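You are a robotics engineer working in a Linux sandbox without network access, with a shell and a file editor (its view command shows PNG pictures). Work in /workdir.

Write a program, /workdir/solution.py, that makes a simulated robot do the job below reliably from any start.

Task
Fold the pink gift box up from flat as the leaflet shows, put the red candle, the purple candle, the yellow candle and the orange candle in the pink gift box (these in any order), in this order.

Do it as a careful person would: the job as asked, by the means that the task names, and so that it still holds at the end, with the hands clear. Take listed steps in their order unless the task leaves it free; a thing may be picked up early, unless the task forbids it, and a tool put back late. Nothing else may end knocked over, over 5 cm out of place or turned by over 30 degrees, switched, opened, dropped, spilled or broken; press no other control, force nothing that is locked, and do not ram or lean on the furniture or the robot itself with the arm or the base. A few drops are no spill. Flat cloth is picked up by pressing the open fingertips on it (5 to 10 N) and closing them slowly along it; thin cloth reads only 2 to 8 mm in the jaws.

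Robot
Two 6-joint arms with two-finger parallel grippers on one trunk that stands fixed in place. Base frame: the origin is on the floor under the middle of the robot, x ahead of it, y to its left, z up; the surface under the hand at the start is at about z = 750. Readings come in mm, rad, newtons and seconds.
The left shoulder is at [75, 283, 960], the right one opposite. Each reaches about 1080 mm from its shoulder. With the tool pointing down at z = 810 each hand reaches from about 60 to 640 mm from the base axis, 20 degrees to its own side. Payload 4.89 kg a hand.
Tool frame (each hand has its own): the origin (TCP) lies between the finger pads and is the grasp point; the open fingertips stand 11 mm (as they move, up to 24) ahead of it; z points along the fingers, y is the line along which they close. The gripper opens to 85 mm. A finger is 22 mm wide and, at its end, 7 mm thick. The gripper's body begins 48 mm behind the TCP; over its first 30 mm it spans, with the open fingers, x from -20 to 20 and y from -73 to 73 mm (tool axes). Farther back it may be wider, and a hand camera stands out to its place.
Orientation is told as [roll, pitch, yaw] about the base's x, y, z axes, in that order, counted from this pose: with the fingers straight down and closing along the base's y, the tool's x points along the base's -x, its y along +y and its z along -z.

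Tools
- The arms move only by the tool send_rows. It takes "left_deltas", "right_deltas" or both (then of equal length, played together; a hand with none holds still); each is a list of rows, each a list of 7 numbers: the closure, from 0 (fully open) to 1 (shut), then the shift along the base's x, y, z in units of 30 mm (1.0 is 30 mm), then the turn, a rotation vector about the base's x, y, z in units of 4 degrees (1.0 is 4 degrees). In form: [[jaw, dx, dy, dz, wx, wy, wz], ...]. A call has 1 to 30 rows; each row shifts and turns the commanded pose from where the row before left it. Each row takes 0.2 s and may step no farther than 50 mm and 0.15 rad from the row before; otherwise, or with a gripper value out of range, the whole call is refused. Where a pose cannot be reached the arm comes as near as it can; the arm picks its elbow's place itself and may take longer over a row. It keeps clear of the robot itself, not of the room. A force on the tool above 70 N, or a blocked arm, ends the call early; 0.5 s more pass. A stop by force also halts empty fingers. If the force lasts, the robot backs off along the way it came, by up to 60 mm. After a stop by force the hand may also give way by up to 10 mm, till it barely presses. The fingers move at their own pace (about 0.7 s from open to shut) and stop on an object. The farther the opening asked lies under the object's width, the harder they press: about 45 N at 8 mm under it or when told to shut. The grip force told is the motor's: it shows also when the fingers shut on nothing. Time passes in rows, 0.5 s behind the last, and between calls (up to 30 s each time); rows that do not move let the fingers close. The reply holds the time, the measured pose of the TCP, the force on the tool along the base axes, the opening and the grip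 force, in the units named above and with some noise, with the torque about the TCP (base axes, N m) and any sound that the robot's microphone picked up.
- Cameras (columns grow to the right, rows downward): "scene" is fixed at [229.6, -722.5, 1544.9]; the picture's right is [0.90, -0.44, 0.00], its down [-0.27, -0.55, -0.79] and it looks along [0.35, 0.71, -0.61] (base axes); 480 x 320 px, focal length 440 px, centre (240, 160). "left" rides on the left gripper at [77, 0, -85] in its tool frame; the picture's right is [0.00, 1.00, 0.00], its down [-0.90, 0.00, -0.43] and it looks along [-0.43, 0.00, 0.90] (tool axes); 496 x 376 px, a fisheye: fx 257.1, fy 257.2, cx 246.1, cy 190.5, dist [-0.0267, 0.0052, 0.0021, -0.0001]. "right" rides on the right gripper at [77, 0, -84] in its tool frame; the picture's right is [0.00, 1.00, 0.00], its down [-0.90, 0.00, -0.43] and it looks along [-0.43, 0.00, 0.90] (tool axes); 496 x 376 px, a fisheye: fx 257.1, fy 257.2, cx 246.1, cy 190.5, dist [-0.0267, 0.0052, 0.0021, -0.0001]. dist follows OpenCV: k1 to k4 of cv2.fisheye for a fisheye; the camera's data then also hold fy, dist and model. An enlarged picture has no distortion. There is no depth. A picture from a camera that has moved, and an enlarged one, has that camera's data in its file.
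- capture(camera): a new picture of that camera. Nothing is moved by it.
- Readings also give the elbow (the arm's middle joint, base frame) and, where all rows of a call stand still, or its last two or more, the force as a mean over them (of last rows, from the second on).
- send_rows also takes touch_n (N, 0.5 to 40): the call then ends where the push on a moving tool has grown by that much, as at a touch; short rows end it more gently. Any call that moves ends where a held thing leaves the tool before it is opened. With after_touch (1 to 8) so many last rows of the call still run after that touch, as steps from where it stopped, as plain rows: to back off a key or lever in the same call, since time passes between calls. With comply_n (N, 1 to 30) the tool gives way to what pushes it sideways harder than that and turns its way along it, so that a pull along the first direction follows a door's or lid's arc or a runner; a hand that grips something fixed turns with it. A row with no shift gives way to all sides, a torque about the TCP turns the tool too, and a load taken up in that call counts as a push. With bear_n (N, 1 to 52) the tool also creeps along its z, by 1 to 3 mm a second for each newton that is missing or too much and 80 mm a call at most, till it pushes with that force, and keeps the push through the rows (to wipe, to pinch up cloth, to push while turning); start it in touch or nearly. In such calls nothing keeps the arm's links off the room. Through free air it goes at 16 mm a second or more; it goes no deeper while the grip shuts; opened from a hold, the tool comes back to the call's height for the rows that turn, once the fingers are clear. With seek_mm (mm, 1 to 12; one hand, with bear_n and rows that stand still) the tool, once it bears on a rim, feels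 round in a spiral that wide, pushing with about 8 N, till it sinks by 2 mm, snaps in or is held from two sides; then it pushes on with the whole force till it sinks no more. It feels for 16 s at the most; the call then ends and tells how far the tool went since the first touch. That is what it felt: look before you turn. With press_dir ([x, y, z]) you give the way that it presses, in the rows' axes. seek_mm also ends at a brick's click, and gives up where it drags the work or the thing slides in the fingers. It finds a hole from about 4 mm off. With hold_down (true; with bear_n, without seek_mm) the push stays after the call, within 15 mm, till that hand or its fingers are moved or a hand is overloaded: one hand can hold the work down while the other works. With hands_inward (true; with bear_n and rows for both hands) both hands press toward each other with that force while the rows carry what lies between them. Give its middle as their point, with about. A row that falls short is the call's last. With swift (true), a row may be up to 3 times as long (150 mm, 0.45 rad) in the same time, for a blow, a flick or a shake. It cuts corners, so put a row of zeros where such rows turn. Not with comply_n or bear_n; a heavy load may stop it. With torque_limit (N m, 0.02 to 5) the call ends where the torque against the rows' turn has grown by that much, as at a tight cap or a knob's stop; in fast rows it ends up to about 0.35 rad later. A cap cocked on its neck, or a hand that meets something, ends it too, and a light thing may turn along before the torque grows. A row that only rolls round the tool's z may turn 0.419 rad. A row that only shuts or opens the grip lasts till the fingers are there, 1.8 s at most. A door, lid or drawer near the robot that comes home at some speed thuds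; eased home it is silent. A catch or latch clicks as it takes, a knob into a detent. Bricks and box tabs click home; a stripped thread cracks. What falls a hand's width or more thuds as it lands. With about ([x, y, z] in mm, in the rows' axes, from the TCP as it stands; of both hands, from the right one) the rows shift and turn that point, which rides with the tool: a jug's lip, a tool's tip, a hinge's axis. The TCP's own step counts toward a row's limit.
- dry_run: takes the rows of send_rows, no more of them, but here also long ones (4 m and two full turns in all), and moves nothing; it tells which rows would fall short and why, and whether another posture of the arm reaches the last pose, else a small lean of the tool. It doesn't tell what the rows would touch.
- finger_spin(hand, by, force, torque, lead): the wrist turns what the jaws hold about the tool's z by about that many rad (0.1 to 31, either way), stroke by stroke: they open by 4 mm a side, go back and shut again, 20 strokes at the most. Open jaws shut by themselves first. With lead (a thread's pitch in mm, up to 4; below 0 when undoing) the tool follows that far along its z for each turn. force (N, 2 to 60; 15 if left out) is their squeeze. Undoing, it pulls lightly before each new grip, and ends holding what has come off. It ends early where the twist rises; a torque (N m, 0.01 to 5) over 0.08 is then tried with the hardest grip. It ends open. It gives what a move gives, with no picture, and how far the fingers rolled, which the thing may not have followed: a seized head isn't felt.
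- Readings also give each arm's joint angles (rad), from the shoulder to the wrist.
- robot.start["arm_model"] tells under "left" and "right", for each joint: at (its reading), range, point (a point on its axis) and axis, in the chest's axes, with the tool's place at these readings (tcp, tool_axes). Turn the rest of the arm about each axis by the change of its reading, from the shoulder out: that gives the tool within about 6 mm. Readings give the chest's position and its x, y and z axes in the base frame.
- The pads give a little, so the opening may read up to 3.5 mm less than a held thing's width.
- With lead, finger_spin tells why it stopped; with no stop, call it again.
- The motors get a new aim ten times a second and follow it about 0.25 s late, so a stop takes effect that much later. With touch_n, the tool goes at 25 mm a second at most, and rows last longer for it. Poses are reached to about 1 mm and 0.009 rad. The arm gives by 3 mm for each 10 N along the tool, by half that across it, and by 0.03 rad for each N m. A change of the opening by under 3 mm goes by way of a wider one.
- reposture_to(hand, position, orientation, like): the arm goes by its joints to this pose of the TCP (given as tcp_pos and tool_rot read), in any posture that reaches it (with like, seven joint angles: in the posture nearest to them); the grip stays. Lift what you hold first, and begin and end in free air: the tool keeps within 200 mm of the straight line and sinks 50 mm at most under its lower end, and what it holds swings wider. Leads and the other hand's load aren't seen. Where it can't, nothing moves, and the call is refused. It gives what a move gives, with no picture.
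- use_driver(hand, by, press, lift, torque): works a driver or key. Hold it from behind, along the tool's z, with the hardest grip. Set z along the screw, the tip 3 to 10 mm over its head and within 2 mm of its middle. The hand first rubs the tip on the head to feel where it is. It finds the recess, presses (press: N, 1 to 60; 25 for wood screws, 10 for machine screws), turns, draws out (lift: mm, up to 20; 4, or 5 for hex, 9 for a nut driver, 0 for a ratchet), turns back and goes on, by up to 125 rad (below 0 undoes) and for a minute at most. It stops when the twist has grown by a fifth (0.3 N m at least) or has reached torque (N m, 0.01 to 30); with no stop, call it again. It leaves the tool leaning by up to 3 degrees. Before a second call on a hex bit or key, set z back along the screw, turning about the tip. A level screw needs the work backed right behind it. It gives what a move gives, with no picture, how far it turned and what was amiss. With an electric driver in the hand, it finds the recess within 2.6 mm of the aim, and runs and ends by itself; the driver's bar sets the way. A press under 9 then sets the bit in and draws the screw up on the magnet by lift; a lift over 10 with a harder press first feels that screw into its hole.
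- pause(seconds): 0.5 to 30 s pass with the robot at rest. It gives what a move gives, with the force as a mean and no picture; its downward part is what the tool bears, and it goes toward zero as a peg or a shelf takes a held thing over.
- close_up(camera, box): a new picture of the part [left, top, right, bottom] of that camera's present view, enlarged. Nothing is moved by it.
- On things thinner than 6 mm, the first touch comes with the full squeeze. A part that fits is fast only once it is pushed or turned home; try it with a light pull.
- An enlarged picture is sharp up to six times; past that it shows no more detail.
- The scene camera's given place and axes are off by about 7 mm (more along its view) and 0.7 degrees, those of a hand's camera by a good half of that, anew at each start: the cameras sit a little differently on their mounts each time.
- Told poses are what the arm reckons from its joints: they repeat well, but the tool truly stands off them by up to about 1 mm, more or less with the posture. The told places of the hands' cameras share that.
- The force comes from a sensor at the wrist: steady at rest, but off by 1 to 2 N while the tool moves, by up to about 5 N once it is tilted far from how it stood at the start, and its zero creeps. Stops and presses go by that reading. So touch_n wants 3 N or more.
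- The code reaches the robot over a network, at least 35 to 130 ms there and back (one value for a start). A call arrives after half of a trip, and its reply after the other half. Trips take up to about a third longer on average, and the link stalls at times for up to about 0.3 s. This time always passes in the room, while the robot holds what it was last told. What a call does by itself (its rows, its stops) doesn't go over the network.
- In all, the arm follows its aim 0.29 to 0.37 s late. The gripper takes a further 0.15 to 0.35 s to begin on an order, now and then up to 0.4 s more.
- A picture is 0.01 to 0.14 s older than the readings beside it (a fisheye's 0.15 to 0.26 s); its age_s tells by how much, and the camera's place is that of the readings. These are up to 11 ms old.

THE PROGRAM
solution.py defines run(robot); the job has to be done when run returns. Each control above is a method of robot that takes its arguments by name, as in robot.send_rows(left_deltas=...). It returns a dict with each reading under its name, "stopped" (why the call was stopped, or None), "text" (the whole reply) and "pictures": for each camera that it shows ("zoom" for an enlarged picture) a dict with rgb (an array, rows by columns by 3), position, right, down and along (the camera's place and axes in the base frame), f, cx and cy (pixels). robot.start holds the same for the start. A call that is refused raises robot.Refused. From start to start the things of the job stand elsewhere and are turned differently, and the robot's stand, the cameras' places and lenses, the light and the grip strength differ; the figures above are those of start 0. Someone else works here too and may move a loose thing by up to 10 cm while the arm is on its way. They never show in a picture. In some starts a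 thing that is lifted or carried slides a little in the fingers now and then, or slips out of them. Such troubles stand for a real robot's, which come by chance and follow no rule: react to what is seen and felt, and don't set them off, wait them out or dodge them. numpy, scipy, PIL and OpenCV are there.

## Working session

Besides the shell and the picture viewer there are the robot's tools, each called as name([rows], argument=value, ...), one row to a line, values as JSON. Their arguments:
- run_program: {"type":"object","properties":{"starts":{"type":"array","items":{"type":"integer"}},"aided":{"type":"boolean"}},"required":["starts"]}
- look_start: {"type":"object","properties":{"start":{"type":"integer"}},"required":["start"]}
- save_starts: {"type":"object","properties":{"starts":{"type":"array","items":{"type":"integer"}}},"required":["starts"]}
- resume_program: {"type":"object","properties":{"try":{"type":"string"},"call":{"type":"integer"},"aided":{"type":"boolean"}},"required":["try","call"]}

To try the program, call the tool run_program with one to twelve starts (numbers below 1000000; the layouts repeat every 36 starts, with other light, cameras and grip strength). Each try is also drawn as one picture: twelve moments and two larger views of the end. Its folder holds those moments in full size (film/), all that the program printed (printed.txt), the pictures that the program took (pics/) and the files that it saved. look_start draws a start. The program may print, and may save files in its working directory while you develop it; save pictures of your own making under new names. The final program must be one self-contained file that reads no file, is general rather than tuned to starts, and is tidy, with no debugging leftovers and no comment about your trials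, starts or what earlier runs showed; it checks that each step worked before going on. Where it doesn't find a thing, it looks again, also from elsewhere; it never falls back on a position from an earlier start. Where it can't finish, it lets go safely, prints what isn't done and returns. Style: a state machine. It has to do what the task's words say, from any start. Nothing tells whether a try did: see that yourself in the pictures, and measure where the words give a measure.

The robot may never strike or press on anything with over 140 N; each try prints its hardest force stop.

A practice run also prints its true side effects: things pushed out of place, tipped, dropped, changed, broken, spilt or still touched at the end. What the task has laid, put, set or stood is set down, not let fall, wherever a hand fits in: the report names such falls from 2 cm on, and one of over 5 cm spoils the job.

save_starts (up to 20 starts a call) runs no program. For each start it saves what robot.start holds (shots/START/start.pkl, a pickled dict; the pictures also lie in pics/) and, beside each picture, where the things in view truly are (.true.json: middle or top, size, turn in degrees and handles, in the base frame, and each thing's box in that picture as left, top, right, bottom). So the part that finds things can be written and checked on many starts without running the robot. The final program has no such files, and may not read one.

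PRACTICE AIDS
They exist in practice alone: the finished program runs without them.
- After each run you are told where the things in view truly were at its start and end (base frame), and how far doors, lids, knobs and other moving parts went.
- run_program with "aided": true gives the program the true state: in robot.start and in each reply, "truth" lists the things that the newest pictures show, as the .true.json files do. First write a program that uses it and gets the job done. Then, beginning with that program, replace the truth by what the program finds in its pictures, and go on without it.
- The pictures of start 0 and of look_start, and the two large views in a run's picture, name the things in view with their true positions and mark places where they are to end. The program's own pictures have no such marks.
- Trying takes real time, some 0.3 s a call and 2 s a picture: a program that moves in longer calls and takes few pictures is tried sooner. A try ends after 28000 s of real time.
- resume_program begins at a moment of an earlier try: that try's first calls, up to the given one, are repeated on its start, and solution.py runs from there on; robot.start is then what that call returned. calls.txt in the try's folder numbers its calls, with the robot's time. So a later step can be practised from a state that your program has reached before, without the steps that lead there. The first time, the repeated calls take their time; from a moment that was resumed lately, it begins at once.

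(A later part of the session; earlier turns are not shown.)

run_program(starts=[36,40,41,43,44,46,48,49,50,55,56,57], aided=true)

```text
start 36: the program ran to its end; ended at 768 s after 287 calls; force stops 0; side effects: none; picture: runs/046_start36/film.png
truly, at the start (base frame, mm): pink gift box middle [643.0, 216.0, 751.0], turned -74.0 degrees; red candle middle [525.0, 426.0, 769.0], turned -64.0 degrees; pink gift box inside top [647.0, 217.0, 753.0], turned -74.0 degrees; purple candle middle [805.0, 287.0, 769.0], turned 154.0 degrees; yellow candle middle [737.0, -83.0, 769.0], turned -169.0 degrees; orange candle middle [649.0, -91.0, 769.0], turned 158.0 degrees; pink gift box left front ear middle [520.0, 310.0, 751.0], turned to 0.0 degrees (shut 90.0, open 0.0); pink gift box left inner wall middle [592.0, 393.0, 751.0], turned to 0.0 degrees (shut 90.0, open 0.0); pink gift box left wall top middle [600.0, 365.0, 751.0], turned to 0.0 degrees (shut 90.0, open 0.0); pink gift box left outer wall middle [608.0, 336.0, 751.0], turned to 0.0 degrees (shut 90.0, open 0.0); pink gift box front wall middle [553.0, 190.0, 751.0], turned to 0.0 degrees (shut 90.0, open 0.0); pink gift box right front ear middle [589.0, 71.0, 751.0], turned to 0.0 degrees (shut 90.0, open 0.0); green t-shirt middle [659.0, -324.0, 781.0], its own corners (two of the hem, then the upper outer ends) [[631.0, -358.0, 752.0], [642.0, -300.0, 751.0], [627.0, -238.0, 751.0], [696.0, -372.0, 751.0]], the middle of its top edge [679.0, -260.0, 769.0], 20% lying open; pink gift box right inner wall middle [694.0, 39.0, 751.0], turned to 0.0 degrees (shut 90.0, open 0.0); pink gift box right wall top middle [686.0, 67.0, 751.0], turned to 0.0 degrees (shut 90.0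, open 0.0); pink gift box left back ear middle [697.0, 361.0, 751.0], turned to 0.0 degrees (shut 90.0, open 0.0)
truly, at the end (base frame, mm): pink gift box middle [579.0, 173.0, 751.0], turned -4.0 degrees; red candle middle [525.0, 184.0, 772.0], turned 11.0 degrees; pink gift box inside top [580.0, 177.0, 753.0], turned -4.0 degrees; purple candle middle [577.0, 140.0, 772.0], turned 84.0 degrees; yellow candle middle [637.0, 176.0, 772.0], turned -154.0 degrees; orange candle middle [581.0, 205.0, 772.0], turned 113.0 degrees; pink gift box left wall top middle [484.0, 181.0, 805.0], turned to 89.7 degrees (shut 90.0, open 0.0); pink gift box left outer wall middle [481.0, 181.0, 778.0], turned to 89.4 degrees (shut 90.0, open 0.0); pink gift box left inner wall middle [488.0, 180.0, 778.0], turned to 89.6 degrees (shut 90.0, open 0.0); pink gift box back wall middle [585.0, 241.0, 778.0], turned to 86.0 degrees (shut 90.0, open 0.0); pink gift box front wall middle [574.0, 107.0, 778.0], turned to 89.4 degrees (shut 90.0, open 0.0); pink gift box right wall top middle [674.0, 166.0, 804.0], turned to 94.1 degrees (shut 90.0, open 0.0); pink gift box right inner wall middle [670.0, 166.0, 778.0], turned to 85.1 degrees (shut 90.0, open 0.0); pink gift box right outer wall middle [678.0, 166.0, 778.0], turned to 89.5 degrees (shut 90.0, open 0.0)
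truly, parts that move: pink gift box left front ear turns from 90 (shut) to 0 (open) degrees: 0 at the start, -47.1 to 143.5 on the way, 89.6 at the end; pink gift box left inner wall turns from 90 (shut) to 0 (open) degrees: 0 at the start, 0 to 110.8 on the way, 89.6 at the end; pink gift box left wall top turns from 90 (shut) to 0 (open) degrees: 0 at the start, 0 to 97.4 on the way, 89.7 at the end; pink gift box left outer wall turns from 90 (shut) to 0 (open) degrees: 0 at the start, -0.1 to 90.5 on the way, 89.4 at the end; pink gift box front wall turns from 90 (shut) to 0 (open) degrees: 0 at the start, 0 to 151.5 on the way, 89.4 at the end; pink gift box right front ear turns from 90 (shut) to 0 (open) degrees: 0 at the start, -47.1 to 146.1 on the way, 89.6 at the end; pink gift box right inner wall turns from 90 (shut) to 0 (open) degrees: 0 at the start, 0 to 107.9 on the way, 85.1 at the end; pink gift box right wall top turns from 90 (shut) to 0 (open) degrees: 0 at the start, 0 to 98.8 on the way, 94.1 at the end
done
t 768.3 real 1490

start 40: the program ran to its end; ended at 726 s after 296 calls; force stops 0; side effects: none; picture: runs/046_start40/film.png
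truly, at the start (base frame, mm): pink gift box middle [729.0, -473.0, 751.0], turned 59.0 degrees; red candle middle [782.0, -187.0, 769.0], turned -127.0 degrees; pink gift box inside top [725.0, -471.0, 753.0], turned 59.0 degrees; purple candle middle [1031.0, -297.0, 769.0], turned -58.0 degrees; yellow candle middle [481.0, -621.0, 769.0], turned -148.0 degrees; orange candle middle [392.0, -534.0, 769.0], turned -19.0 degrees; pink gift box left back ear middle [586.0, -533.0, 751.0], turned to 0.0 degrees (shut 90.0, open 0.0); pink gift box left inner wall middle [634.0, -631.0, 751.0], turned to 0.0 degrees (shut 90.0, open 0.0); pink gift box left wall top middle [649.0, -606.0, 751.0], turned to 0.0 degrees (shut 90.0, open 0.0); pink gift box back wall middle [649.0, -425.0, 751.0], turned to 0.0 degrees (shut 90.0, open 0.0); pink gift box left outer wall middle [664.0, -580.0, 751.0], turned to 0.0 degrees (shut 90.0, open 0.0); green t-shirt middle [344.0, -801.0, 781.0], its own corners (two of the hem, then the upper outer ends) [[299.0, -805.0, 752.0], [348.0, -772.0, 751.0], [381.0, -718.0, 751.0], [335.0, -861.0, 751.0]], the middle of its top edge [403.0, -770.0, 769.0], 20% lying open; pink gift box left front ear middle [743.0, -627.0, 751.0], turned to 0.0 degrees (shut 90.0, open 0.0); pink gift box right back ear middle [715.0, -319.0, 751.0], turned to 0.0 degrees (shut 90.0, open 0.0)
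truly, at the end (base frame, mm): pink gift box middle [673.0, -417.0, 751.0], turned -11.0 degrees; red candle middle [679.0, -389.0, 772.0], turned -82.0 degrees; pink gift box inside top [674.0, -413.0, 753.0], turned -11.0 degrees; purple candle middle [727.0, -428.0, 772.0], turned -73.0 degrees; yellow candle middle [667.0, -448.0, 772.0], turned -58.0 degrees; orange candle middle [617.0, -408.0, 772.0], turned 6.0 degrees; green t-shirt middle [344.0, -801.0, 781.0], its own corners (two of the hem, then the upper outer ends) [[299.0, -805.0, 752.0], [348.0, -772.0, 751.0], [381.0, -718.0, 751.0], [335.0, -861.0, 751.0]], the middle of its top edge [403.0, -770.0, 769.0], 20% lying open; pink gift box left front ear middle [572.0, -436.0, 779.0], turned to 89.5 degrees (shut 90.0, open 0.0); pink gift box left wall top middle [579.0, -398.0, 805.0], turned to 88.1 degrees (shut 90.0, open 0.0); pink gift box left outer wall middle [576.0, -398.0, 778.0], turned to 89.4 degrees (shut 90.0, open 0.0); pink gift box left inner wall middle [583.0, -399.0, 779.0], turned to 91.1 degrees (shut 90.0, open 0.0); pink gift box front wall middle [660.0, -484.0, 778.0], turned to 86.0 degrees (shut 90.0, open 0.0)
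truly, parts that move: pink gift box left back ear turns from 90 (shut) to 0 (open) degrees: 0 at the start, -48.8 to 142.8 on the way, 89.6 at the end; pink gift box left inner wall turns from 90 (shut) to 0 (open) degrees: 0 at the start, 0 to 109.1 on the way, 91.1 at the end; pink gift box left wall top turns from 90 (shut) to 0 (open) degrees: 0 at the start, 0 to 98.5 on the way, 88.1 at the end; pink gift box back wall turns from 90 (shut) to 0 (open) degrees: 0 at the start, 0 to 151.9 on the way, 89.3 at the end; pink gift box left outer wall turns from 90 (shut) to 0 (open) degrees: 0 at the start, 0 to 90.5 on the way, 89.4 at the end; pink gift box left front ear turns from 90 (shut) to 0 (open) degrees: 0 at the start, -29.4 to 140.8 on the way, 89.5 at the end; pink gift box right back ear turns from 90 (shut) to 0 (open) degrees: 0 at the start, -48.8 to 145.3 on the way, 89.6 at the end; pink gift box right outer wall turns from 90 (shut) to 0 (open) degrees: 0 at the start, 0 to 90.5 on the way, 89.4 at the end
setback in pack: right hand: stopped in row 8 (right hand): the held thing left the tool; the commanded pose is now the measured one
done
t 725.9 real 1466

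start 41: the program ran to its end; ended at 749 s after 282 calls; force stops 0; side effects: none; picture: runs/046_start41/film.png
truly, at the start (base frame, mm): pink gift box middle [645.0, 246.0, 751.0], turned 125.0 degrees; red candle middle [517.0, 518.0, 769.0], turned -78.0 degrees; pink gift box inside top [642.0, 244.0, 753.0], turned 125.0 degrees; purple candle middle [613.0, 446.0, 769.0], turned -43.0 degrees; yellow candle middle [551.0, -102.0, 769.0], turned 93.0 degrees; orange candle middle [624.0, -126.0, 769.0], turned 121.0 degrees; pink gift box right inner wall middle [539.0, 397.0, 751.0], turned to 0.0 degrees (shut 90.0, open 0.0); pink gift box right back ear middle [499.0, 295.0, 751.0], turned to 0.0 degrees (shut 90.0, open 0.0); pink gift box right wall top middle [556.0, 373.0, 751.0], turned to 0.0 degrees (shut 90.0, open 0.0); pink gift box right outer wall middle [573.0, 348.0, 751.0], turned to 0.0 degrees (shut 90.0, open 0.0); pink gift box left back ear middle [642.0, 91.0, 751.0], turned to 0.0 degrees (shut 90.0, open 0.0); pink gift box right front ear middle [649.0, 401.0, 751.0], turned to 0.0 degrees (shut 90.0, open 0.0); pink gift box back wall middle [569.0, 192.0, 751.0], turned to 0.0 degrees (shut 90.0, open 0.0); pink gift box left inner wall middle [751.0, 95.0, 751.0], turned to 0.0 degrees (shut 90.0, open 0.0); green t-shirt middle [659.0, -324.0, 781.0], its own corners (two of the hem, then the upper outer ends) [[631.0, -358.0, 752.0], [642.0, -300.0, 751.0], [627.0, -238.0, 751.0], [696.0, -372.0, 751.0]], the middle of its top edge [679.0, -260.0, 769.0], 20% lying open; pink gift box left wall top middle [734.0, 119.0, 751.0], turned to 0.0 degrees (shut 90.0, open 0.0)
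truly, at the end (base frame, mm): pink gift box middle [604.0, 229.0, 751.0], turned 24.0 degrees; red candle middle [617.0, 205.0, 772.0], turned -48.0 degrees; pink gift box inside top [602.0, 232.0, 753.0], turned 24.0 degrees; purple candle middle [592.0, 256.0, 772.0], turned -29.0 degrees; yellow candle middle [657.0, 251.0, 772.0], turned 154.0 degrees; orange candle middle [554.0, 209.0, 772.0], turned -180.0 degrees; pink gift box left wall top middle [517.0, 190.0, 805.0], turned to 87.4 degrees (shut 90.0, open 0.0); pink gift box left outer wall middle [514.0, 189.0, 778.0], turned to 89.4 degrees (shut 90.0, open 0.0); pink gift box left inner wall middle [520.0, 191.0, 779.0], turned to 91.8 degrees (shut 90.0, open 0.0); pink gift box back wall middle [577.0, 290.0, 778.0], turned to 89.6 degrees (shut 90.0, open 0.0); pink gift box front wall middle [632.0, 166.0, 778.0], turned to 86.0 degrees (shut 90.0, open 0.0); pink gift box right wall top middle [691.0, 268.0, 805.0], turned to 89.2 degrees (shut 90.0, open 0.0); pink gift box right inner wall middle [687.0, 266.0, 779.0], turned to 90.1 degrees (shut 90.0, open 0.0)
truly, parts that move: pink gift box right inner wall turns from 90 (shut) to 0 (open) degrees: 0 at the start, 0 to 109.2 on the way, 90.1 at the end; pink gift box right back ear turns from 90 (shut) to 0 (open) degrees: 0 at the start, -49.5 to 144.4 on the way, 89.6 at the end; pink gift box right wall top turns from 90 (shut) to 0 (open) degrees: 0 at the start, 0 to 98.2 on the way, 89.2 at the end; pink gift box right outer wall turns from 90 (shut) to 0 (open) degrees: 0 at the start, 0 to 89.9 on the way, 89.4 at the end; pink gift box left back ear turns from 90 (shut) to 0 (open) degrees: 0 at the start, -49.5 to 144 on the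 way, 89.6 at the end; pink gift box right front ear turns from 90 (shut) to 0 (open) degrees: 0 at the start, -27.9 to 143.8 on the way, 89.5 at the end; pink gift box back wall turns from 90 (shut) to 0 (open) degrees: 0 at the start, 0 to 152.1 on the way, 89.6 at the end; pink gift box left inner wall turns from 90 (shut) to 0 (open) degrees: 0 at the start, 0 to 108.9 on the way, 91.8 at the end
done
t 749.3 real 1539

start 43: the program ran to its end; ended at 715 s after 290 calls; force stops 0; side effects: none; picture: runs/046_start43/film.png
truly, at the start (base frame, mm): pink gift box middle [758.0, -351.0, 751.0], turned 12.0 degrees; red candle middle [894.0, -155.0, 769.0], turned -156.0 degrees; pink gift box inside top [757.0, -347.0, 753.0], turned 12.0 degrees; purple candle middle [813.0, -108.0, 769.0], turned 85.0 degrees; yellow candle middle [497.0, -491.0, 769.0], turned -110.0 degrees; orange candle middle [523.0, -593.0, 769.0], turned -162.0 degrees; pink gift box left inner wall middle [578.0, -389.0, 751.0], turned to 0.0 degrees (shut 90.0, open 0.0); pink gift box left wall top middle [607.0, -383.0, 751.0], turned to 0.0 degrees (shut 90.0, open 0.0); pink gift box left back ear middle [618.0, -287.0, 751.0], turned to 0.0 degrees (shut 90.0, open 0.0); pink gift box left front ear middle [655.0, -466.0, 751.0], turned to 0.0 degrees (shut 90.0, open 0.0); pink gift box left outer wall middle [636.0, -377.0, 751.0], turned to 0.0 degrees (shut 90.0, open 0.0); pink gift box back wall middle [739.0, -260.0, 751.0], turned to 0.0 degrees (shut 90.0, open 0.0); pink gift box front wall middle [777.0, -442.0, 751.0], turned to 0.0 degrees (shut 90.0, open 0.0)
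truly, at the end (base frame, mm): pink gift box middle [728.0, -323.0, 751.0], turned 82.0 degrees; red candle middle [695.0, -319.0, 772.0], turned 174.0 degrees; pink gift box inside top [724.0, -323.0, 753.0], turned 82.0 degrees; purple candle middle [757.0, -327.0, 772.0], turned 75.0 degrees; yellow candle middle [734.0, -266.0, 772.0], turned -16.0 degrees; orange candle middle [719.0, -378.0, 772.0], turned -72.0 degrees; green t-shirt middle [308.0, -766.0, 781.0], its own corners (two of the hem, then the upper outer ends) [[264.0, -770.0, 752.0], [313.0, -737.0, 751.0], [346.0, -683.0, 751.0], [300.0, -826.0, 751.0]], the middle of its top edge [367.0, -734.0, 769.0], 20% lying open
truly, parts that move: pink gift box left inner wall turns from 90 (shut) to 0 (open) degrees: 0 at the start, 0 to 108.5 on the way, 90.9 at the end; pink gift box left wall top turns from 90 (shut) to 0 (open) degrees: 0 at the start, 0 to 98.9 on the way, 88.3 at the end; pink gift box left back ear turns from 90 (shut) to 0 (open) degrees: 0 at the start, -27.9 to 146.1 on the way, 89.6 at the end; pink gift box left front ear turns from 90 (shut) to 0 (open) degrees: 0 at the start, -29.5 to 142.7 on the way, 89.5 at the end; pink gift box left outer wall turns from 90 (shut) to 0 (open) degrees: 0 at the start, 0 to 90.5 on the way, 89.4 at the end; pink gift box back wall turns from 90 (shut) to 0 (open) degrees: 0 at the start, 0 to 146.7 on the way, 89.4 at the end; pink gift box front wall turns from 90 (shut) to 0 (open) degrees: 0 at the start, 0 to 147.2 on the way, 86 at the end; pink gift box right outer wall turns from 90 (shut) to 0 (open) degrees: 0 at the start, 0 to 89.9 on the way, 89.4 at the end
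setback in pack: right hand: stopped in row 11 (right hand): the held thing left the tool; the commanded pose is now the measured one
done
t 715.4 real 1492

start 44: the program ran to its end; ended at 705 s after 288 calls; force stops 0; side effects: none; picture: runs/046_start44/film.png
truly, at the start (base frame, mm): pink gift box middle [725.0, -434.0, 751.0], turned -119.0 degrees; red candle middle [775.0, -188.0, 769.0], turned 63.0 degrees; pink gift box inside top [728.0, -436.0, 753.0], turned -119.0 degrees; purple candle middle [898.0, -199.0, 769.0], turned -25.0 degrees; yellow candle middle [462.0, -414.0, 769.0], turned 132.0 degrees; orange candle middle [497.0, -622.0, 769.0], turned 152.0 degrees; pink gift box right front ear middle [584.0, -497.0, 751.0], turned to 0.0 degrees (shut 90.0, open 0.0); pink gift box right inner wall middle [634.0, -594.0, 751.0], turned to 0.0 degrees (shut 90.0, open 0.0); pink gift box right wall top middle [649.0, -569.0, 751.0], turned to 0.0 degrees (shut 90.0, open 0.0); pink gift box right outer wall middle [663.0, -543.0, 751.0], turned to 0.0 degrees (shut 90.0, open 0.0); pink gift box front wall middle [643.0, -388.0, 751.0], turned to 0.0 degrees (shut 90.0, open 0.0); pink gift box left front ear middle [705.0, -280.0, 751.0], turned to 0.0 degrees (shut 90.0, open 0.0); pink gift box right back ear middle [744.0, -587.0, 751.0], turned to 0.0 degrees (shut 90.0, open 0.0); green t-shirt middle [308.0, -766.0, 781.0], its own corners (two of the hem, then the upper outer ends) [[264.0, -770.0, 752.0], [313.0, -737.0, 751.0], [346.0, -683.0, 751.0], [300.0, -826.0, 751.0]], the middle of its top edge [367.0, -734.0, 769.0], 20% lying open; pink gift box left inner wall middle [815.0, -273.0, 751.0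], turned to 0.0 degrees (shut 90.0, open 0.0); pink gift box left wall top middle [800.0, -299.0, 751.0], turned to 0.0 degrees (shut 90.0, open 0.0)
truly, at the end (base frame, mm): pink gift box middle [677.0, -402.0, 751.0], turned -180.0 degrees; red candle middle [621.0, -399.0, 772.0], turned 63.0 degrees; pink gift box inside top [677.0, -406.0, 753.0], turned -180.0 degrees; purple candle middle [732.0, -403.0, 772.0], turned -25.0 degrees; yellow candle middle [677.0, -370.0, 772.0], turned -154.0 degrees; orange candle middle [676.0, -435.0, 772.0], turned 107.0 degrees; green t-shirt middle [308.0, -766.0, 781.0], its own corners (two of the hem, then the upper outer ends) [[264.0, -770.0, 752.0], [313.0, -737.0, 751.0], [346.0, -683.0, 751.0], [300.0, -826.0, 751.0]], the middle of its top edge [367.0, -734.0, 769.0], 20% lying open; pink gift box right back ear middle [582.0, -441.0, 779.0], turned to 89.5 degrees (shut 90.0, open 0.0); pink gift box right wall top middle [582.0, -402.0, 804.0], turned to 91.6 degrees (shut 90.0, open 0.0); pink gift box right outer wall middle [579.0, -402.0, 778.0], turned to 89.4 degrees (shut 90.0, open 0.0); pink gift box right inner wall middle [586.0, -402.0, 778.0], turned to 87.7 degrees (shut 90.0, open 0.0)
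truly, parts that move: pink gift box right front ear turns from 90 (shut) to 0 (open) degrees: 0 at the start, -45.4 to 144.3 on the way, 89.6 at the end; pink gift box right inner wall turns from 90 (shut) to 0 (open) degrees: 0 at the start, 0 to 108.9 on the way, 87.7 at the end; pink gift box right wall top turns from 90 (shut) to 0 (open) degrees: 0 at the start, 0 to 98.7 on the way, 91.6 at the end; pink gift box right outer wall turns from 90 (shut) to 0 (open) degrees: 0 at the start, 0 to 90.5 on the way, 89.4 at the end; pink gift box front wall turns from 90 (shut) to 0 (open) degrees: 0 at the start, 0 to 151 on the way, 89.5 at the end; pink gift box left front ear turns from 90 (shut) to 0 (open) degrees: 0 at the start, -45.4 to 146.1 on the way, 89.6 at the end; pink gift box right back ear turns from 90 (shut) to 0 (open) degrees: 0 at the start, -31.6 to 140.2 on the way, 89.5 at the end; pink gift box left inner wall turns from 90 (shut) to 0 (open) degrees: 0 at the start, 0 to 108.1 on the way, 90.9 at the end
done
t 705.1 real 1465

start 46: the program ran to its end; ended at 622 s after 247 calls; force stops 0; side effects: none; picture: runs/046_start46/film.png
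truly, at the start (base frame, mm): pink gift box middle [649.0, 156.0, 751.0], turned -62.0 degrees; red candle middle [525.0, 483.0, 769.0], turned 54.0 degrees; pink gift box inside top [653.0, 158.0, 753.0], turned -62.0 degrees; purple candle middle [673.0, 487.0, 769.0], turned 84.0 degrees; yellow candle middle [536.0, -81.0, 769.0], turned 150.0 degrees; orange candle middle [823.0, -35.0, 769.0], turned -127.0 degrees; pink gift box right front ear middle [626.0, 3.0, 751.0], turned to 0.0 degrees (shut 90.0, open 0.0); pink gift box front wall middle [567.0, 113.0, 751.0], turned to 0.0 degrees (shut 90.0, open 0.0); pink gift box right wall top middle [722.0, 19.0, 751.0], turned to 0.0 degrees (shut 90.0, open 0.0); pink gift box right inner wall middle [735.0, -7.0, 751.0], turned to 0.0 degrees (shut 90.0, open 0.0); pink gift box right outer wall middle [708.0, 46.0, 751.0], turned to 0.0 degrees (shut 90.0, open 0.0); pink gift box left inner wall middle [564.0, 319.0, 751.0], turned to 0.0 degrees (shut 90.0, open 0.0); pink gift box left front ear middle [510.0, 224.0, 751.0], turned to 0.0 degrees (shut 90.0, open 0.0); pink gift box left wall top middle [577.0, 293.0, 751.0], turned to 0.0 degrees (shut 90.0, open 0.0); green t-shirt middle [659.0, -324.0, 781.0], its own corners (two of the hem, then the upper outer ends) [[631.0, -358.0, 752.0], [642.0, -300.0, 751.0], [627.0, -238.0, 751.0], [696.0, -372.0, 751.0]], the middle of its top edge [679.0, -260.0, 769.0], 20% lying open; pink gift box left outer wall middle [591.0, 267.0, 751.0], turned to 0.0 degrees (shut 90.0, open 0.0)
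truly, at the end (base frame, mm): pink gift box middle [642.0, 146.0, 751.0], turned -13.0 degrees; red candle middle [696.0, 135.0, 772.0], turned -37.0 degrees; pink gift box inside top [642.0, 150.0, 753.0], turned -13.0 degrees; purple candle middle [587.0, 161.0, 772.0], turned 159.0 degrees; yellow candle middle [636.0, 116.0, 772.0], turned 105.0 degrees; orange candle middle [650.0, 179.0, 772.0], turned 173.0 degrees; pink gift box left wall top middle [549.0, 168.0, 805.0], turned to 88.6 degrees (shut 90.0, open 0.0); pink gift box left outer wall middle [546.0, 169.0, 778.0], turned to 89.4 degrees (shut 90.0, open 0.0); pink gift box left inner wall middle [553.0, 167.0, 779.0], turned to 90.6 degrees (shut 90.0, open 0.0); pink gift box front wall middle [626.0, 81.0, 778.0], turned to 89.1 degrees (shut 90.0, open 0.0); pink gift box back wall middle [657.0, 212.0, 778.0], turned to 85.9 degrees (shut 90.0, open 0.0)
truly, parts that move: pink gift box right front ear turns from 90 (shut) to 0 (open) degrees: 0 at the start, -51.9 to 141.8 on the way, 89.6 at the end; pink gift box front wall turns from 90 (shut) to 0 (open) degrees: 0 at the start, 0 to 152.8 on the way, 89.1 at the end; pink gift box right wall top turns from 90 (shut) to 0 (open) degrees: 0 at the start, 0 to 98.2 on the way, 88.3 at the end; pink gift box right inner wall turns from 90 (shut) to 0 (open) degrees: 0 at the start, 0 to 108.9 on the way, 91 at the end; pink gift box right outer wall turns from 90 (shut) to 0 (open) degrees: 0 at the start, 0 to 90.5 on the way, 89.4 at the end; pink gift box left inner wall turns from 90 (shut) to 0 (open) degrees: 0 at the start, 0 to 109.5 on the way, 90.6 at the end; pink gift box left front ear turns from 90 (shut) to 0 (open) degrees: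 0 at the start, -51.9 to 142.8 on the way, 89.6 at the end; pink gift box left wall top turns from 90 (shut) to 0 (open) degrees: 0 at the start, 0 to 98 on the way, 88.6 at the end
done
t 622.2 real 1255

start 48: the program ran to its end; ended at 658 s after 265 calls; force stops 0; side effects: none; picture: runs/046_start48/film.png
truly, at the start (base frame, mm): pink gift box middle [777.0, -337.0, 751.0], turned 81.0 degrees; red candle middle [885.0, -87.0, 769.0], turned -48.0 degrees; pink gift box inside top [773.0, -336.0, 753.0], turned 81.0 degrees; purple candle middle [929.0, -156.0, 769.0], turned -92.0 degrees; yellow candle middle [549.0, -329.0, 769.0], turned -21.0 degrees; orange candle middle [609.0, -530.0, 769.0], turned -28.0 degrees; pink gift box right back ear middle [707.0, -199.0, 751.0], turned to 0.0 degrees (shut 90.0, open 0.0); pink gift box right inner wall middle [807.0, -155.0, 751.0], turned to 0.0 degrees (shut 90.0, open 0.0); green t-shirt middle [379.0, -695.0, 781.0], its own corners (two of the hem, then the upper outer ends) [[335.0, -699.0, 752.0], [384.0, -666.0, 751.0], [416.0, -612.0, 751.0], [370.0, -755.0, 751.0]], the middle of its top edge [438.0, -664.0, 769.0], 20% lying open; pink gift box right wall top middle [802.0, -184.0, 751.0], turned to 0.0 degrees (shut 90.0, open 0.0); pink gift box right outer wall middle [797.0, -213.0, 751.0], turned to 0.0 degrees (shut 90.0, open 0.0); pink gift box back wall middle [685.0, -322.0, 751.0], turned to 0.0 degrees (shut 90.0, open 0.0); pink gift box left back ear middle [666.0, -445.0, 751.0], turned to 0.0 degrees (shut 90.0, open 0.0); pink gift box right front ear middle [888.0, -229.0, 751.0], turned to 0.0 degrees (shut 90.0, open 0.0); pink gift box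 left inner wall middle [747.0, -519.0, 751.0], turned to 0.0 degrees (shut 90.0, open 0.0); pink gift box left wall top middle [752.0, -490.0, 751.0], turned to 0.0 degrees (shut 90.0, open 0.0)
truly, at the end (base frame, mm): pink gift box middle [736.0, -345.0, 751.0], turned -19.0 degrees; red candle middle [682.0, -331.0, 772.0], turned -80.0 degrees; pink gift box inside top [737.0, -341.0, 753.0], turned -19.0 degrees; purple candle middle [786.0, -368.0, 772.0], turned -107.0 degrees; yellow candle middle [745.0, -321.0, 772.0], turned 24.0 degrees; orange candle middle [725.0, -379.0, 772.0], turned 32.0 degrees; green t-shirt middle [379.0, -695.0, 781.0], its own corners (two of the hem, then the upper outer ends) [[335.0, -699.0, 752.0], [384.0, -666.0, 751.0], [416.0, -612.0, 751.0], [370.0, -755.0, 751.0]], the middle of its top edge [438.0, -664.0, 769.0], 20% lying open
truly, parts that move: pink gift box right back ear turns from 90 (shut) to 0 (open) degrees: 0 at the start, -53.4 to 142.7 on the way, 89.6 at the end; pink gift box right inner wall turns from 90 (shut) to 0 (open) degrees: 0 at the start, 0 to 108.1 on the way, 90.2 at the end; pink gift box right wall top turns from 90 (shut) to 0 (open) degrees: 0 at the start, 0 to 99 on the way, 89 at the end; pink gift box right outer wall turns from 90 (shut) to 0 (open) degrees: 0 at the start, 0 to 90.5 on the way, 89.4 at the end; pink gift box back wall turns from 90 (shut) to 0 (open) degrees: 0 at the start, 0 to 153.2 on the way, 89.3 at the end; pink gift box left back ear turns from 90 (shut) to 0 (open) degrees: 0 at the start, -53.4 to 143.6 on the way, 89.6 at the end; pink gift box right front ear turns from 90 (shut) to 0 (open) degrees: 0 at the start, -27.9 to 143.3 on the way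, 89.5 at the end; pink gift box left inner wall turns from 90 (shut) to 0 (open) degrees: 0 at the start, 0 to 108.7 on the way, 90.1 at the end
done
t 658.2 real 1330

start 49: the program ran to its end; ended at 616 s after 251 calls; force stops 0; side effects: none; picture: runs/046_start49/film.png
truly, at the start (base frame, mm): pink gift box middle [762.0, -348.0, 751.0], turned 85.0 degrees; red candle middle [809.0, -82.0, 769.0], turned -116.0 degrees; pink gift box inside top [758.0, -347.0, 753.0], turned 85.0 degrees; purple candle middle [954.0, -139.0, 769.0], turned -6.0 degrees; yellow candle middle [533.0, -488.0, 769.0], turned -164.0 degrees; orange candle middle [514.0, -373.0, 769.0], turned -9.0 degrees; pink gift box left back ear middle [660.0, -464.0, 751.0], turned to 0.0 degrees (shut 90.0, open 0.0); pink gift box right inner wall middle [777.0, -164.0, 751.0], turned to 0.0 degrees (shut 90.0, open 0.0); pink gift box right back ear middle [681.0, -216.0, 751.0], turned to 0.0 degrees (shut 90.0, open 0.0); pink gift box back wall middle [669.0, -340.0, 751.0], turned to 0.0 degrees (shut 90.0, open 0.0); pink gift box right wall top middle [775.0, -193.0, 751.0], turned to 0.0 degrees (shut 90.0, open 0.0); pink gift box right outer wall middle [772.0, -223.0, 751.0], turned to 0.0 degrees (shut 90.0, open 0.0); green t-shirt middle [379.0, -695.0, 781.0], its own corners (two of the hem, then the upper outer ends) [[335.0, -699.0, 752.0], [384.0, -666.0, 751.0], [416.0, -612.0, 751.0], [370.0, -755.0, 751.0]], the middle of its top edge [438.0, -664.0, 769.0], 20% lying open; pink gift box left outer wall middle [751.0, -472.0, 751.0], turned to 0.0 degrees (shut 90.0, open 0.0); pink gift box left wall top middle [748.0, -502.0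, 751.0], turned to 0.0 degrees (shut 90.0, open 0.0); pink gift box left inner wall middle [746.0, -531.0, 751.0], turned to 0.0 degrees (shut 90.0, open 0.0)
truly, at the end (base frame, mm): pink gift box middle [707.0, -322.0, 751.0], turned 6.0 degrees; red candle middle [650.0, -326.0, 772.0], turned -116.0 degrees; pink gift box inside top [707.0, -318.0, 753.0], turned 6.0 degrees; purple candle middle [763.0, -319.0, 772.0], turned -22.0 degrees; yellow candle middle [712.0, -358.0, 772.0], turned 136.0 degrees; orange candle middle [704.0, -294.0, 772.0], turned 66.0 degrees; green t-shirt middle [379.0, -695.0, 781.0], its own corners (two of the hem, then the upper outer ends) [[335.0, -699.0, 752.0], [384.0, -666.0, 751.0], [416.0, -612.0, 751.0], [370.0, -755.0, 751.0]], the middle of its top edge [438.0, -664.0, 769.0], 20% lying open
truly, parts that move: pink gift box left back ear turns from 90 (shut) to 0 (open) degrees: 0 at the start, -45.1 to 142.7 on the way, 89.6 at the end; pink gift box right inner wall turns from 90 (shut) to 0 (open) degrees: 0 at the start, 0 to 108.6 on the way, 88.8 at the end; pink gift box right back ear turns from 90 (shut) to 0 (open) degrees: 0 at the start, -45.1 to 144.3 on the way, 89.6 at the end; pink gift box back wall turns from 90 (shut) to 0 (open) degrees: 0 at the start, 0 to 150.9 on the way, 89.4 at the end; pink gift box right wall top turns from 90 (shut) to 0 (open) degrees: 0 at the start, 0 to 98.8 on the way, 90.4 at the end; pink gift box right outer wall turns from 90 (shut) to 0 (open) degrees: 0 at the start, 0 to 90.5 on the way, 89.4 at the end; pink gift box left outer wall turns from 90 (shut) to 0 (open) degrees: 0 at the start, 0 to 90.5 on the way, 89.5 at the end; pink gift box left wall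 top turns from 90 (shut) to 0 (open) degrees: 0 at the start, 0 to 98.6 on the way, 92.7 at the end
done
t 616.3 real 1250

start 50: the program ran to its end; ended at 703 s after 281 calls; force stops 0; side effects: none; picture: runs/046_start50/film.png
truly, at the start (base frame, mm): pink gift box middle [718.0, -355.0, 751.0], turned 54.0 degrees; red candle middle [1091.0, -240.0, 769.0], turned -24.0 degrees; pink gift box inside top [715.0, -353.0, 753.0], turned 54.0 degrees; purple candle middle [943.0, -284.0, 769.0], turned 174.0 degrees; yellow candle middle [488.0, -454.0, 769.0], turned -11.0 degrees; orange candle middle [424.0, -509.0, 769.0], turned -44.0 degrees; green t-shirt middle [379.0, -695.0, 781.0], its own corners (two of the hem, then the upper outer ends) [[335.0, -699.0, 752.0], [384.0, -666.0, 751.0], [416.0, -612.0, 751.0], [370.0, -755.0, 751.0]], the middle of its top edge [438.0, -664.0, 769.0], 20% lying open; pink gift box right back ear middle [716.0, -201.0, 751.0], turned to 0.0 degrees (shut 90.0, open 0.0); pink gift box left inner wall middle [610.0, -505.0, 751.0], turned to 0.0 degrees (shut 90.0, open 0.0); pink gift box left wall top middle [627.0, -481.0, 751.0], turned to 0.0 degrees (shut 90.0, open 0.0); pink gift box back wall middle [642.0, -301.0, 751.0], turned to 0.0 degrees (shut 90.0, open 0.0); pink gift box left outer wall middle [645.0, -457.0, 751.0], turned to 0.0 degrees (shut 90.0, open 0.0); pink gift box left back ear middle [571.0, -403.0, 751.0], turned to 0.0 degrees (shut 90.0, open 0.0); pink gift box right inner wall middle [825.0, -206.0, 751.0], turned to 0.0 degrees (shut 90.0, open 0.0); pink gift box right wall top middle [808.0, -230.0, 751.0], turned to 0.0 degrees (shut 90.0,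 open 0.0); pink gift box left front ear middle [719.0, -510.0, 751.0], turned to 0.0 degrees (shut 90.0, open 0.0)
truly, at the end (base frame, mm): pink gift box middle [695.0, -353.0, 751.0], turned 4.0 degrees; red candle middle [752.0, -349.0, 772.0], turned -25.0 degrees; pink gift box inside top [694.0, -349.0, 753.0], turned 4.0 degrees; purple candle middle [698.0, -386.0, 772.0], turned 83.0 degrees; yellow candle middle [693.0, -322.0, 772.0], turned 78.0 degrees; orange candle middle [638.0, -355.0, 772.0], turned -14.0 degrees; green t-shirt middle [379.0, -695.0, 781.0], its own corners (two of the hem, then the upper outer ends) [[335.0, -699.0, 752.0], [384.0, -666.0, 751.0], [416.0, -612.0, 751.0], [370.0, -755.0, 751.0]], the middle of its top edge [438.0, -664.0, 769.0], 20% lying open; pink gift box left front ear middle [603.0, -399.0, 779.0], turned to 89.5 degrees (shut 90.0, open 0.0); pink gift box left wall top middle [600.0, -360.0, 805.0], turned to 88.6 degrees (shut 90.0, open 0.0)
truly, parts that move: pink gift box right back ear turns from 90 (shut) to 0 (open) degrees: 0 at the start, -44.6 to 143.2 on the way, 89.6 at the end; pink gift box left inner wall turns from 90 (shut) to 0 (open) degrees: 0 at the start, 0 to 108.4 on the way, 90.6 at the end; pink gift box left wall top turns from 90 (shut) to 0 (open) degrees: 0 at the start, 0 to 98.3 on the way, 88.6 at the end; pink gift box back wall turns from 90 (shut) to 0 (open) degrees: 0 at the start, 0 to 150.8 on the way, 89.2 at the end; pink gift box left outer wall turns from 90 (shut) to 0 (open) degrees: 0 at the start, 0 to 90.5 on the way, 89.4 at the end; pink gift box left back ear turns from 90 (shut) to 0 (open) degrees: 0 at the start, -44.6 to 142.2 on the way, 89.6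 at the end; pink gift box right inner wall turns from 90 (shut) to 0 (open) degrees: 0 at the start, 0 to 108.5 on the way, 90.2 at the end; pink gift box right wall top turns from 90 (shut) to 0 (open) degrees: 0 at the start, 0 to 98.7 on the way, 89.1 at the end
done
t 703.0 real 1388

start 55: the program ran to its end; ended at 1222 s after 553 calls; force stops 0; side effects: none; picture: runs/046_start55/film.png
truly, at the start (base frame, mm): pink gift box middle [438.0, 204.0, 751.0], turned 74.0 degrees; red candle middle [400.0, 568.0, 769.0], turned -53.0 degrees; pink gift box inside top [434.0, 205.0, 753.0], turned 74.0 degrees; purple candle middle [499.0, 612.0, 769.0], turned -30.0 degrees; yellow candle middle [560.0, -6.0, 769.0], turned 16.0 degrees; orange candle middle [470.0, 1.0, 769.0], turned 129.0 degrees; pink gift box right back ear middle [384.0, 349.0, 751.0], turned to 0.0 degrees (shut 90.0, open 0.0); pink gift box right inner wall middle [488.0, 382.0, 751.0], turned to 0.0 degrees (shut 90.0, open 0.0); pink gift box right wall top middle [480.0, 353.0, 751.0], turned to 0.0 degrees (shut 90.0, open 0.0); pink gift box right outer wall middle [472.0, 325.0, 751.0], turned to 0.0 degrees (shut 90.0, open 0.0); pink gift box left wall top middle [396.0, 55.0, 751.0], turned to 0.0 degrees (shut 90.0, open 0.0); pink gift box left outer wall middle [404.0, 84.0, 751.0], turned to 0.0 degrees (shut 90.0, open 0.0); pink gift box left inner wall middle [388.0, 27.0, 751.0], turned to 0.0 degrees (shut 90.0, open 0.0); pink gift box left back ear middle [316.0, 110.0, 751.0], turned to 0.0 degrees (shut 90.0, open 0.0); pink gift box left front ear middle [493.0, 60.0, 751.0], turned to 0.0 degrees (shut 90.0, open 0.0); pink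 gift box back wall middle [349.0, 230.0, 751.0], turned to 0.0 degrees (shut 90.0, open 0.0)
truly, at the end (base frame, mm): pink gift box middle [449.0, 198.0, 751.0], turned -65.0 degrees; red candle middle [453.0, 180.0, 772.0], turned -128.0 degrees; pink gift box inside top [453.0, 199.0, 753.0], turned -65.0 degrees; purple candle middle [504.0, 621.0, 769.0], turned -32.0 degrees; yellow candle middle [456.0, 243.0, 772.0], turned 61.0 degrees; orange candle middle [402.0, 218.0, 772.0], turned -171.0 degrees; pink gift box left inner wall middle [402.0, 301.0, 811.0], turned to 74.7 degrees (shut 90.0, open 0.0); pink gift box left outer wall middle [401.0, 303.0, 771.0], turned to 47.8 degrees (shut 90.0, open 0.0); pink gift box left back ear middle [442.0, 301.0, 777.0], turned to 86.8 degrees (shut 90.0, open 0.0); pink gift box left front ear middle [374.0, 270.0, 778.0], turned to 85.4 degrees (shut 90.0, open 0.0); pink gift box back wall middle [509.0, 225.0, 778.0], turned to 89.8 degrees (shut 90.0, open 0.0); pink gift box front wall middle [387.0, 169.0, 778.0], turned to 87.0 degrees (shut 90.0, open 0.0)
truly, parts that move: pink gift box right back ear turns from 90 (shut) to 0 (open) degrees: 0 at the start, -53.3 to 142.6 on the way, 89.6 at the end; pink gift box right inner wall turns from 90 (shut) to 0 (open) degrees: 0 at the start, 0 to 109.2 on the way, 86.3 at the end; pink gift box right wall top turns from 90 (shut) to 0 (open) degrees: 0 at the start, 0 to 97.8 on the way, 93 at the end; pink gift box right outer wall turns from 90 (shut) to 0 (open) degrees: 0 at the start, 0 to 90.5 on the way, 89.5 at the end; pink gift box left wall top turns from 90 (shut) to 0 (open) degrees: 0 at the start, 0 to 56.5 on the way, 26.8 at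 the end; pink gift box left outer wall turns from 90 (shut) to 0 (open) degrees: 0 at the start, -0.1 to 90.6 on the way, 47.8 at the end; pink gift box left inner wall turns from 90 (shut) to 0 (open) degrees: 0 at the start, 0 to 134.8 on the way, 74.7 at the end; pink gift box left back ear turns from 90 (shut) to 0 (open) degrees: 0 at the start, -53.3 to 144.2 on the way, 86.8 at the end
setback in pack: the candle does not stand where it should
setback in pack: the candle does not stand where it should
setback in pack: the candle does not stand where it should
setback in pack: the candle does not stand where it should
setback in pack: the candle does not stand where it should
setback in pack: the candle does not stand where it should
setback in pack: the candle does not stand where it should
setback in pack: the candle does not stand where it should
setback in pack: the candle does not stand where it should
setback in pack: the candle does not stand where it should
setback in pack: the candle does not stand where it should
setback in pack: the candle does not stand where it should
setback in pack: the candle does not stand where it should
setback in pack: the candle does not stand where it should
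setback in pack: the candle does not stand where it should
not done: the purple candle is not in the box
t 1221.7 real 2300

start 56: the program ran to its end; ended at 727 s after 291 calls; force stops 0; side effects: none; picture: runs/046_start56/film.png
truly, at the start (base frame, mm): pink gift box middle [710.0, -443.0, 751.0], turned -125.0 degrees; red candle middle [830.0, -181.0, 769.0], turned -87.0 degrees; pink gift box inside top [713.0, -446.0, 753.0], turned -125.0 degrees; purple candle middle [964.0, -358.0, 769.0], turned -104.0 degrees; yellow candle middle [554.0, -394.0, 769.0], turned -171.0 degrees; orange candle middle [503.0, -635.0, 769.0], turned 49.0 degrees; green t-shirt middle [379.0, -766.0, 781.0], its own corners (two of the hem, then the upper outer ends) [[335.0, -770.0, 752.0], [384.0, -737.0, 751.0], [416.0, -683.0, 751.0], [370.0, -826.0, 751.0]], the middle of its top edge [438.0, -734.0, 769.0], 20% lying open; pink gift box right inner wall middle [603.0, -594.0, 751.0], turned to 0.0 degrees (shut 90.0, open 0.0); pink gift box right front ear middle [563.0, -492.0, 751.0], turned to 0.0 degrees (shut 90.0, open 0.0); pink gift box right wall top middle [620.0, -570.0, 751.0], turned to 0.0 degrees (shut 90.0, open 0.0); pink gift box right outer wall middle [638.0, -545.0, 751.0], turned to 0.0 degrees (shut 90.0, open 0.0); pink gift box right back ear middle [713.0, -598.0, 751.0], turned to 0.0 degrees (shut 90.0, open 0.0); pink gift box front wall middle [634.0, -390.0, 751.0], turned to 0.0 degrees (shut 90.0, open 0.0); pink gift box left front ear middle [707.0, -289.0, 751.0], turned to 0.0 degrees (shut 90.0, open 0.0)
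truly, at the end (base frame, mm): pink gift box middle [694.0, -411.0, 751.0], turned 165.0 degrees; red candle middle [685.0, -441.0, 772.0], turned -42.0 degrees; pink gift box inside top [693.0, -415.0, 753.0], turned 165.0 degrees; purple candle middle [747.0, -427.0, 772.0], turned -118.0 degrees; yellow candle middle [701.0, -380.0, 772.0], turned -125.0 degrees; orange candle middle [640.0, -398.0, 772.0], turned 79.0 degrees; green t-shirt middle [379.0, -766.0, 781.0], its own corners (two of the hem, then the upper outer ends) [[335.0, -770.0, 752.0], [384.0, -737.0, 751.0], [416.0, -683.0, 751.0], [370.0, -826.0, 751.0]], the middle of its top edge [438.0, -734.0, 769.0], 20% lying open; pink gift box right back ear middle [592.0, -424.0, 779.0], turned to 89.5 degrees (shut 90.0, open 0.0); pink gift box right wall top middle [602.0, -386.0, 805.0], turned to 86.6 degrees (shut 90.0, open 0.0); pink gift box right outer wall middle [599.0, -385.0, 778.0], turned to 89.4 degrees (shut 90.0, open 0.0)
truly, parts that move: pink gift box right inner wall turns from 90 (shut) to 0 (open) degrees: 0 at the start, 0 to 108.3 on the way, 92.6 at the end; pink gift box right front ear turns from 90 (shut) to 0 (open) degrees: 0 at the start, -42.6 to 144.8 on the way, 89.6 at the end; pink gift box right wall top turns from 90 (shut) to 0 (open) degrees: 0 at the start, 0 to 97.8 on the way, 86.6 at the end; pink gift box right outer wall turns from 90 (shut) to 0 (open) degrees: 0 at the start, 0 to 90.5 on the way, 89.4 at the end; pink gift box right back ear turns from 90 (shut) to 0 (open) degrees: 0 at the start, -28.2 to 140.2 on the way, 89.5 at the end; pink gift box front wall turns from 90 (shut) to 0 (open) degrees: 0 at the start, 0 to 150.3 on the way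, 89.1 at the end; pink gift box left front ear turns from 90 (shut) to 0 (open) degrees: 0 at the start, -42.6 to 145.9 on the way, 89.6 at the end; pink gift box left outer wall turns from 90 (shut) to 0 (open) degrees: 0 at the start, 0 to 90.5 on the way, 89.4 at the end
done
t 726.9 real 1429

start 57: the program ran to its end; ended at 642 s after 262 calls; force stops 0; side effects: none; picture: runs/046_start57/film.png
truly, at the start (base frame, mm): pink gift box middle [648.0, -342.0, 751.0], turned 30.0 degrees; red candle middle [859.0, -126.0, 769.0], turned 153.0 degrees; pink gift box inside top [646.0, -338.0, 753.0], turned 30.0 degrees; purple candle middle [934.0, -364.0, 769.0], turned 80.0 degrees; yellow candle middle [409.0, -531.0, 769.0], turned 42.0 degrees; orange candle middle [605.0, -624.0, 769.0], turned -128.0 degrees; pink gift box left inner wall middle [489.0, -435.0, 751.0], turned to 0.0 degrees (shut 90.0, open 0.0); pink gift box left wall top middle [514.0, -420.0, 751.0], turned to 0.0 degrees (shut 90.0, open 0.0); pink gift box left outer wall middle [540.0, -405.0, 751.0], turned to 0.0 degrees (shut 90.0, open 0.0); pink gift box left back ear middle [494.0, -326.0, 751.0], turned to 0.0 degrees (shut 90.0, open 0.0); pink gift box left front ear middle [587.0, -484.0, 751.0], turned to 0.0 degrees (shut 90.0, open 0.0); pink gift box back wall middle [601.0, -262.0, 751.0], turned to 0.0 degrees (shut 90.0, open 0.0); pink gift box front wall middle [695.0, -422.0, 751.0], turned to 0.0 degrees (shut 90.0, open 0.0)
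truly, at the end (base frame, mm): pink gift box middle [658.0, -335.0, 751.0], turned 2.0 degrees; red candle middle [661.0, -370.0, 772.0], turned -132.0 degrees; pink gift box inside top [658.0, -331.0, 753.0], turned 2.0 degrees; purple candle middle [659.0, -308.0, 772.0], turned 156.0 degrees; yellow candle middle [715.0, -335.0, 772.0], turned 72.0 degrees; orange candle middle [605.0, -339.0, 772.0], turned -84.0 degrees; green t-shirt middle [308.0, -766.0, 781.0], its own corners (two of the hem, then the upper outer ends) [[264.0, -770.0, 752.0], [313.0, -737.0, 751.0], [346.0, -683.0, 751.0], [300.0, -826.0, 751.0]], the middle of its top edge [367.0, -734.0, 769.0], 20% lying open; pink gift box left front ear middle [564.0, -377.0, 779.0], turned to 89.5 degrees (shut 90.0, open 0.0); pink gift box left wall top middle [563.0, -338.0, 805.0], turned to 88.3 degrees (shut 90.0, open 0.0)
truly, parts that move: pink gift box left inner wall turns from 90 (shut) to 0 (open) degrees: 0 at the start, 0 to 108.9 on the way, 90.9 at the end; pink gift box left wall top turns from 90 (shut) to 0 (open) degrees: 0 at the start, 0 to 98 on the way, 88.3 at the end; pink gift box left outer wall turns from 90 (shut) to 0 (open) degrees: 0 at the start, 0 to 89.9 on the way, 89.4 at the end; pink gift box left back ear turns from 90 (shut) to 0 (open) degrees: 0 at the start, -48.8 to 141.4 on the way, 89.6 at the end; pink gift box left front ear turns from 90 (shut) to 0 (open) degrees: 0 at the start, -35.4 to 140.8 on the way, 89.5 at the end; pink gift box back wall turns from 90 (shut) to 0 (open) degrees: 0 at the start, 0 to 151.9 on the way, 89.1 at the end; pink gift box front wall turns from 90 (shut) to 0 (open) degrees: 0 at the start, 0 to 148.6 on the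 way, 85.9 at the end; pink gift box right front ear turns from 90 (shut) to 0 (open) degrees: 0 at the start, -35.4 to 145.5 on the way, 89.5 at the end
done
t 641.8 real 1375
```

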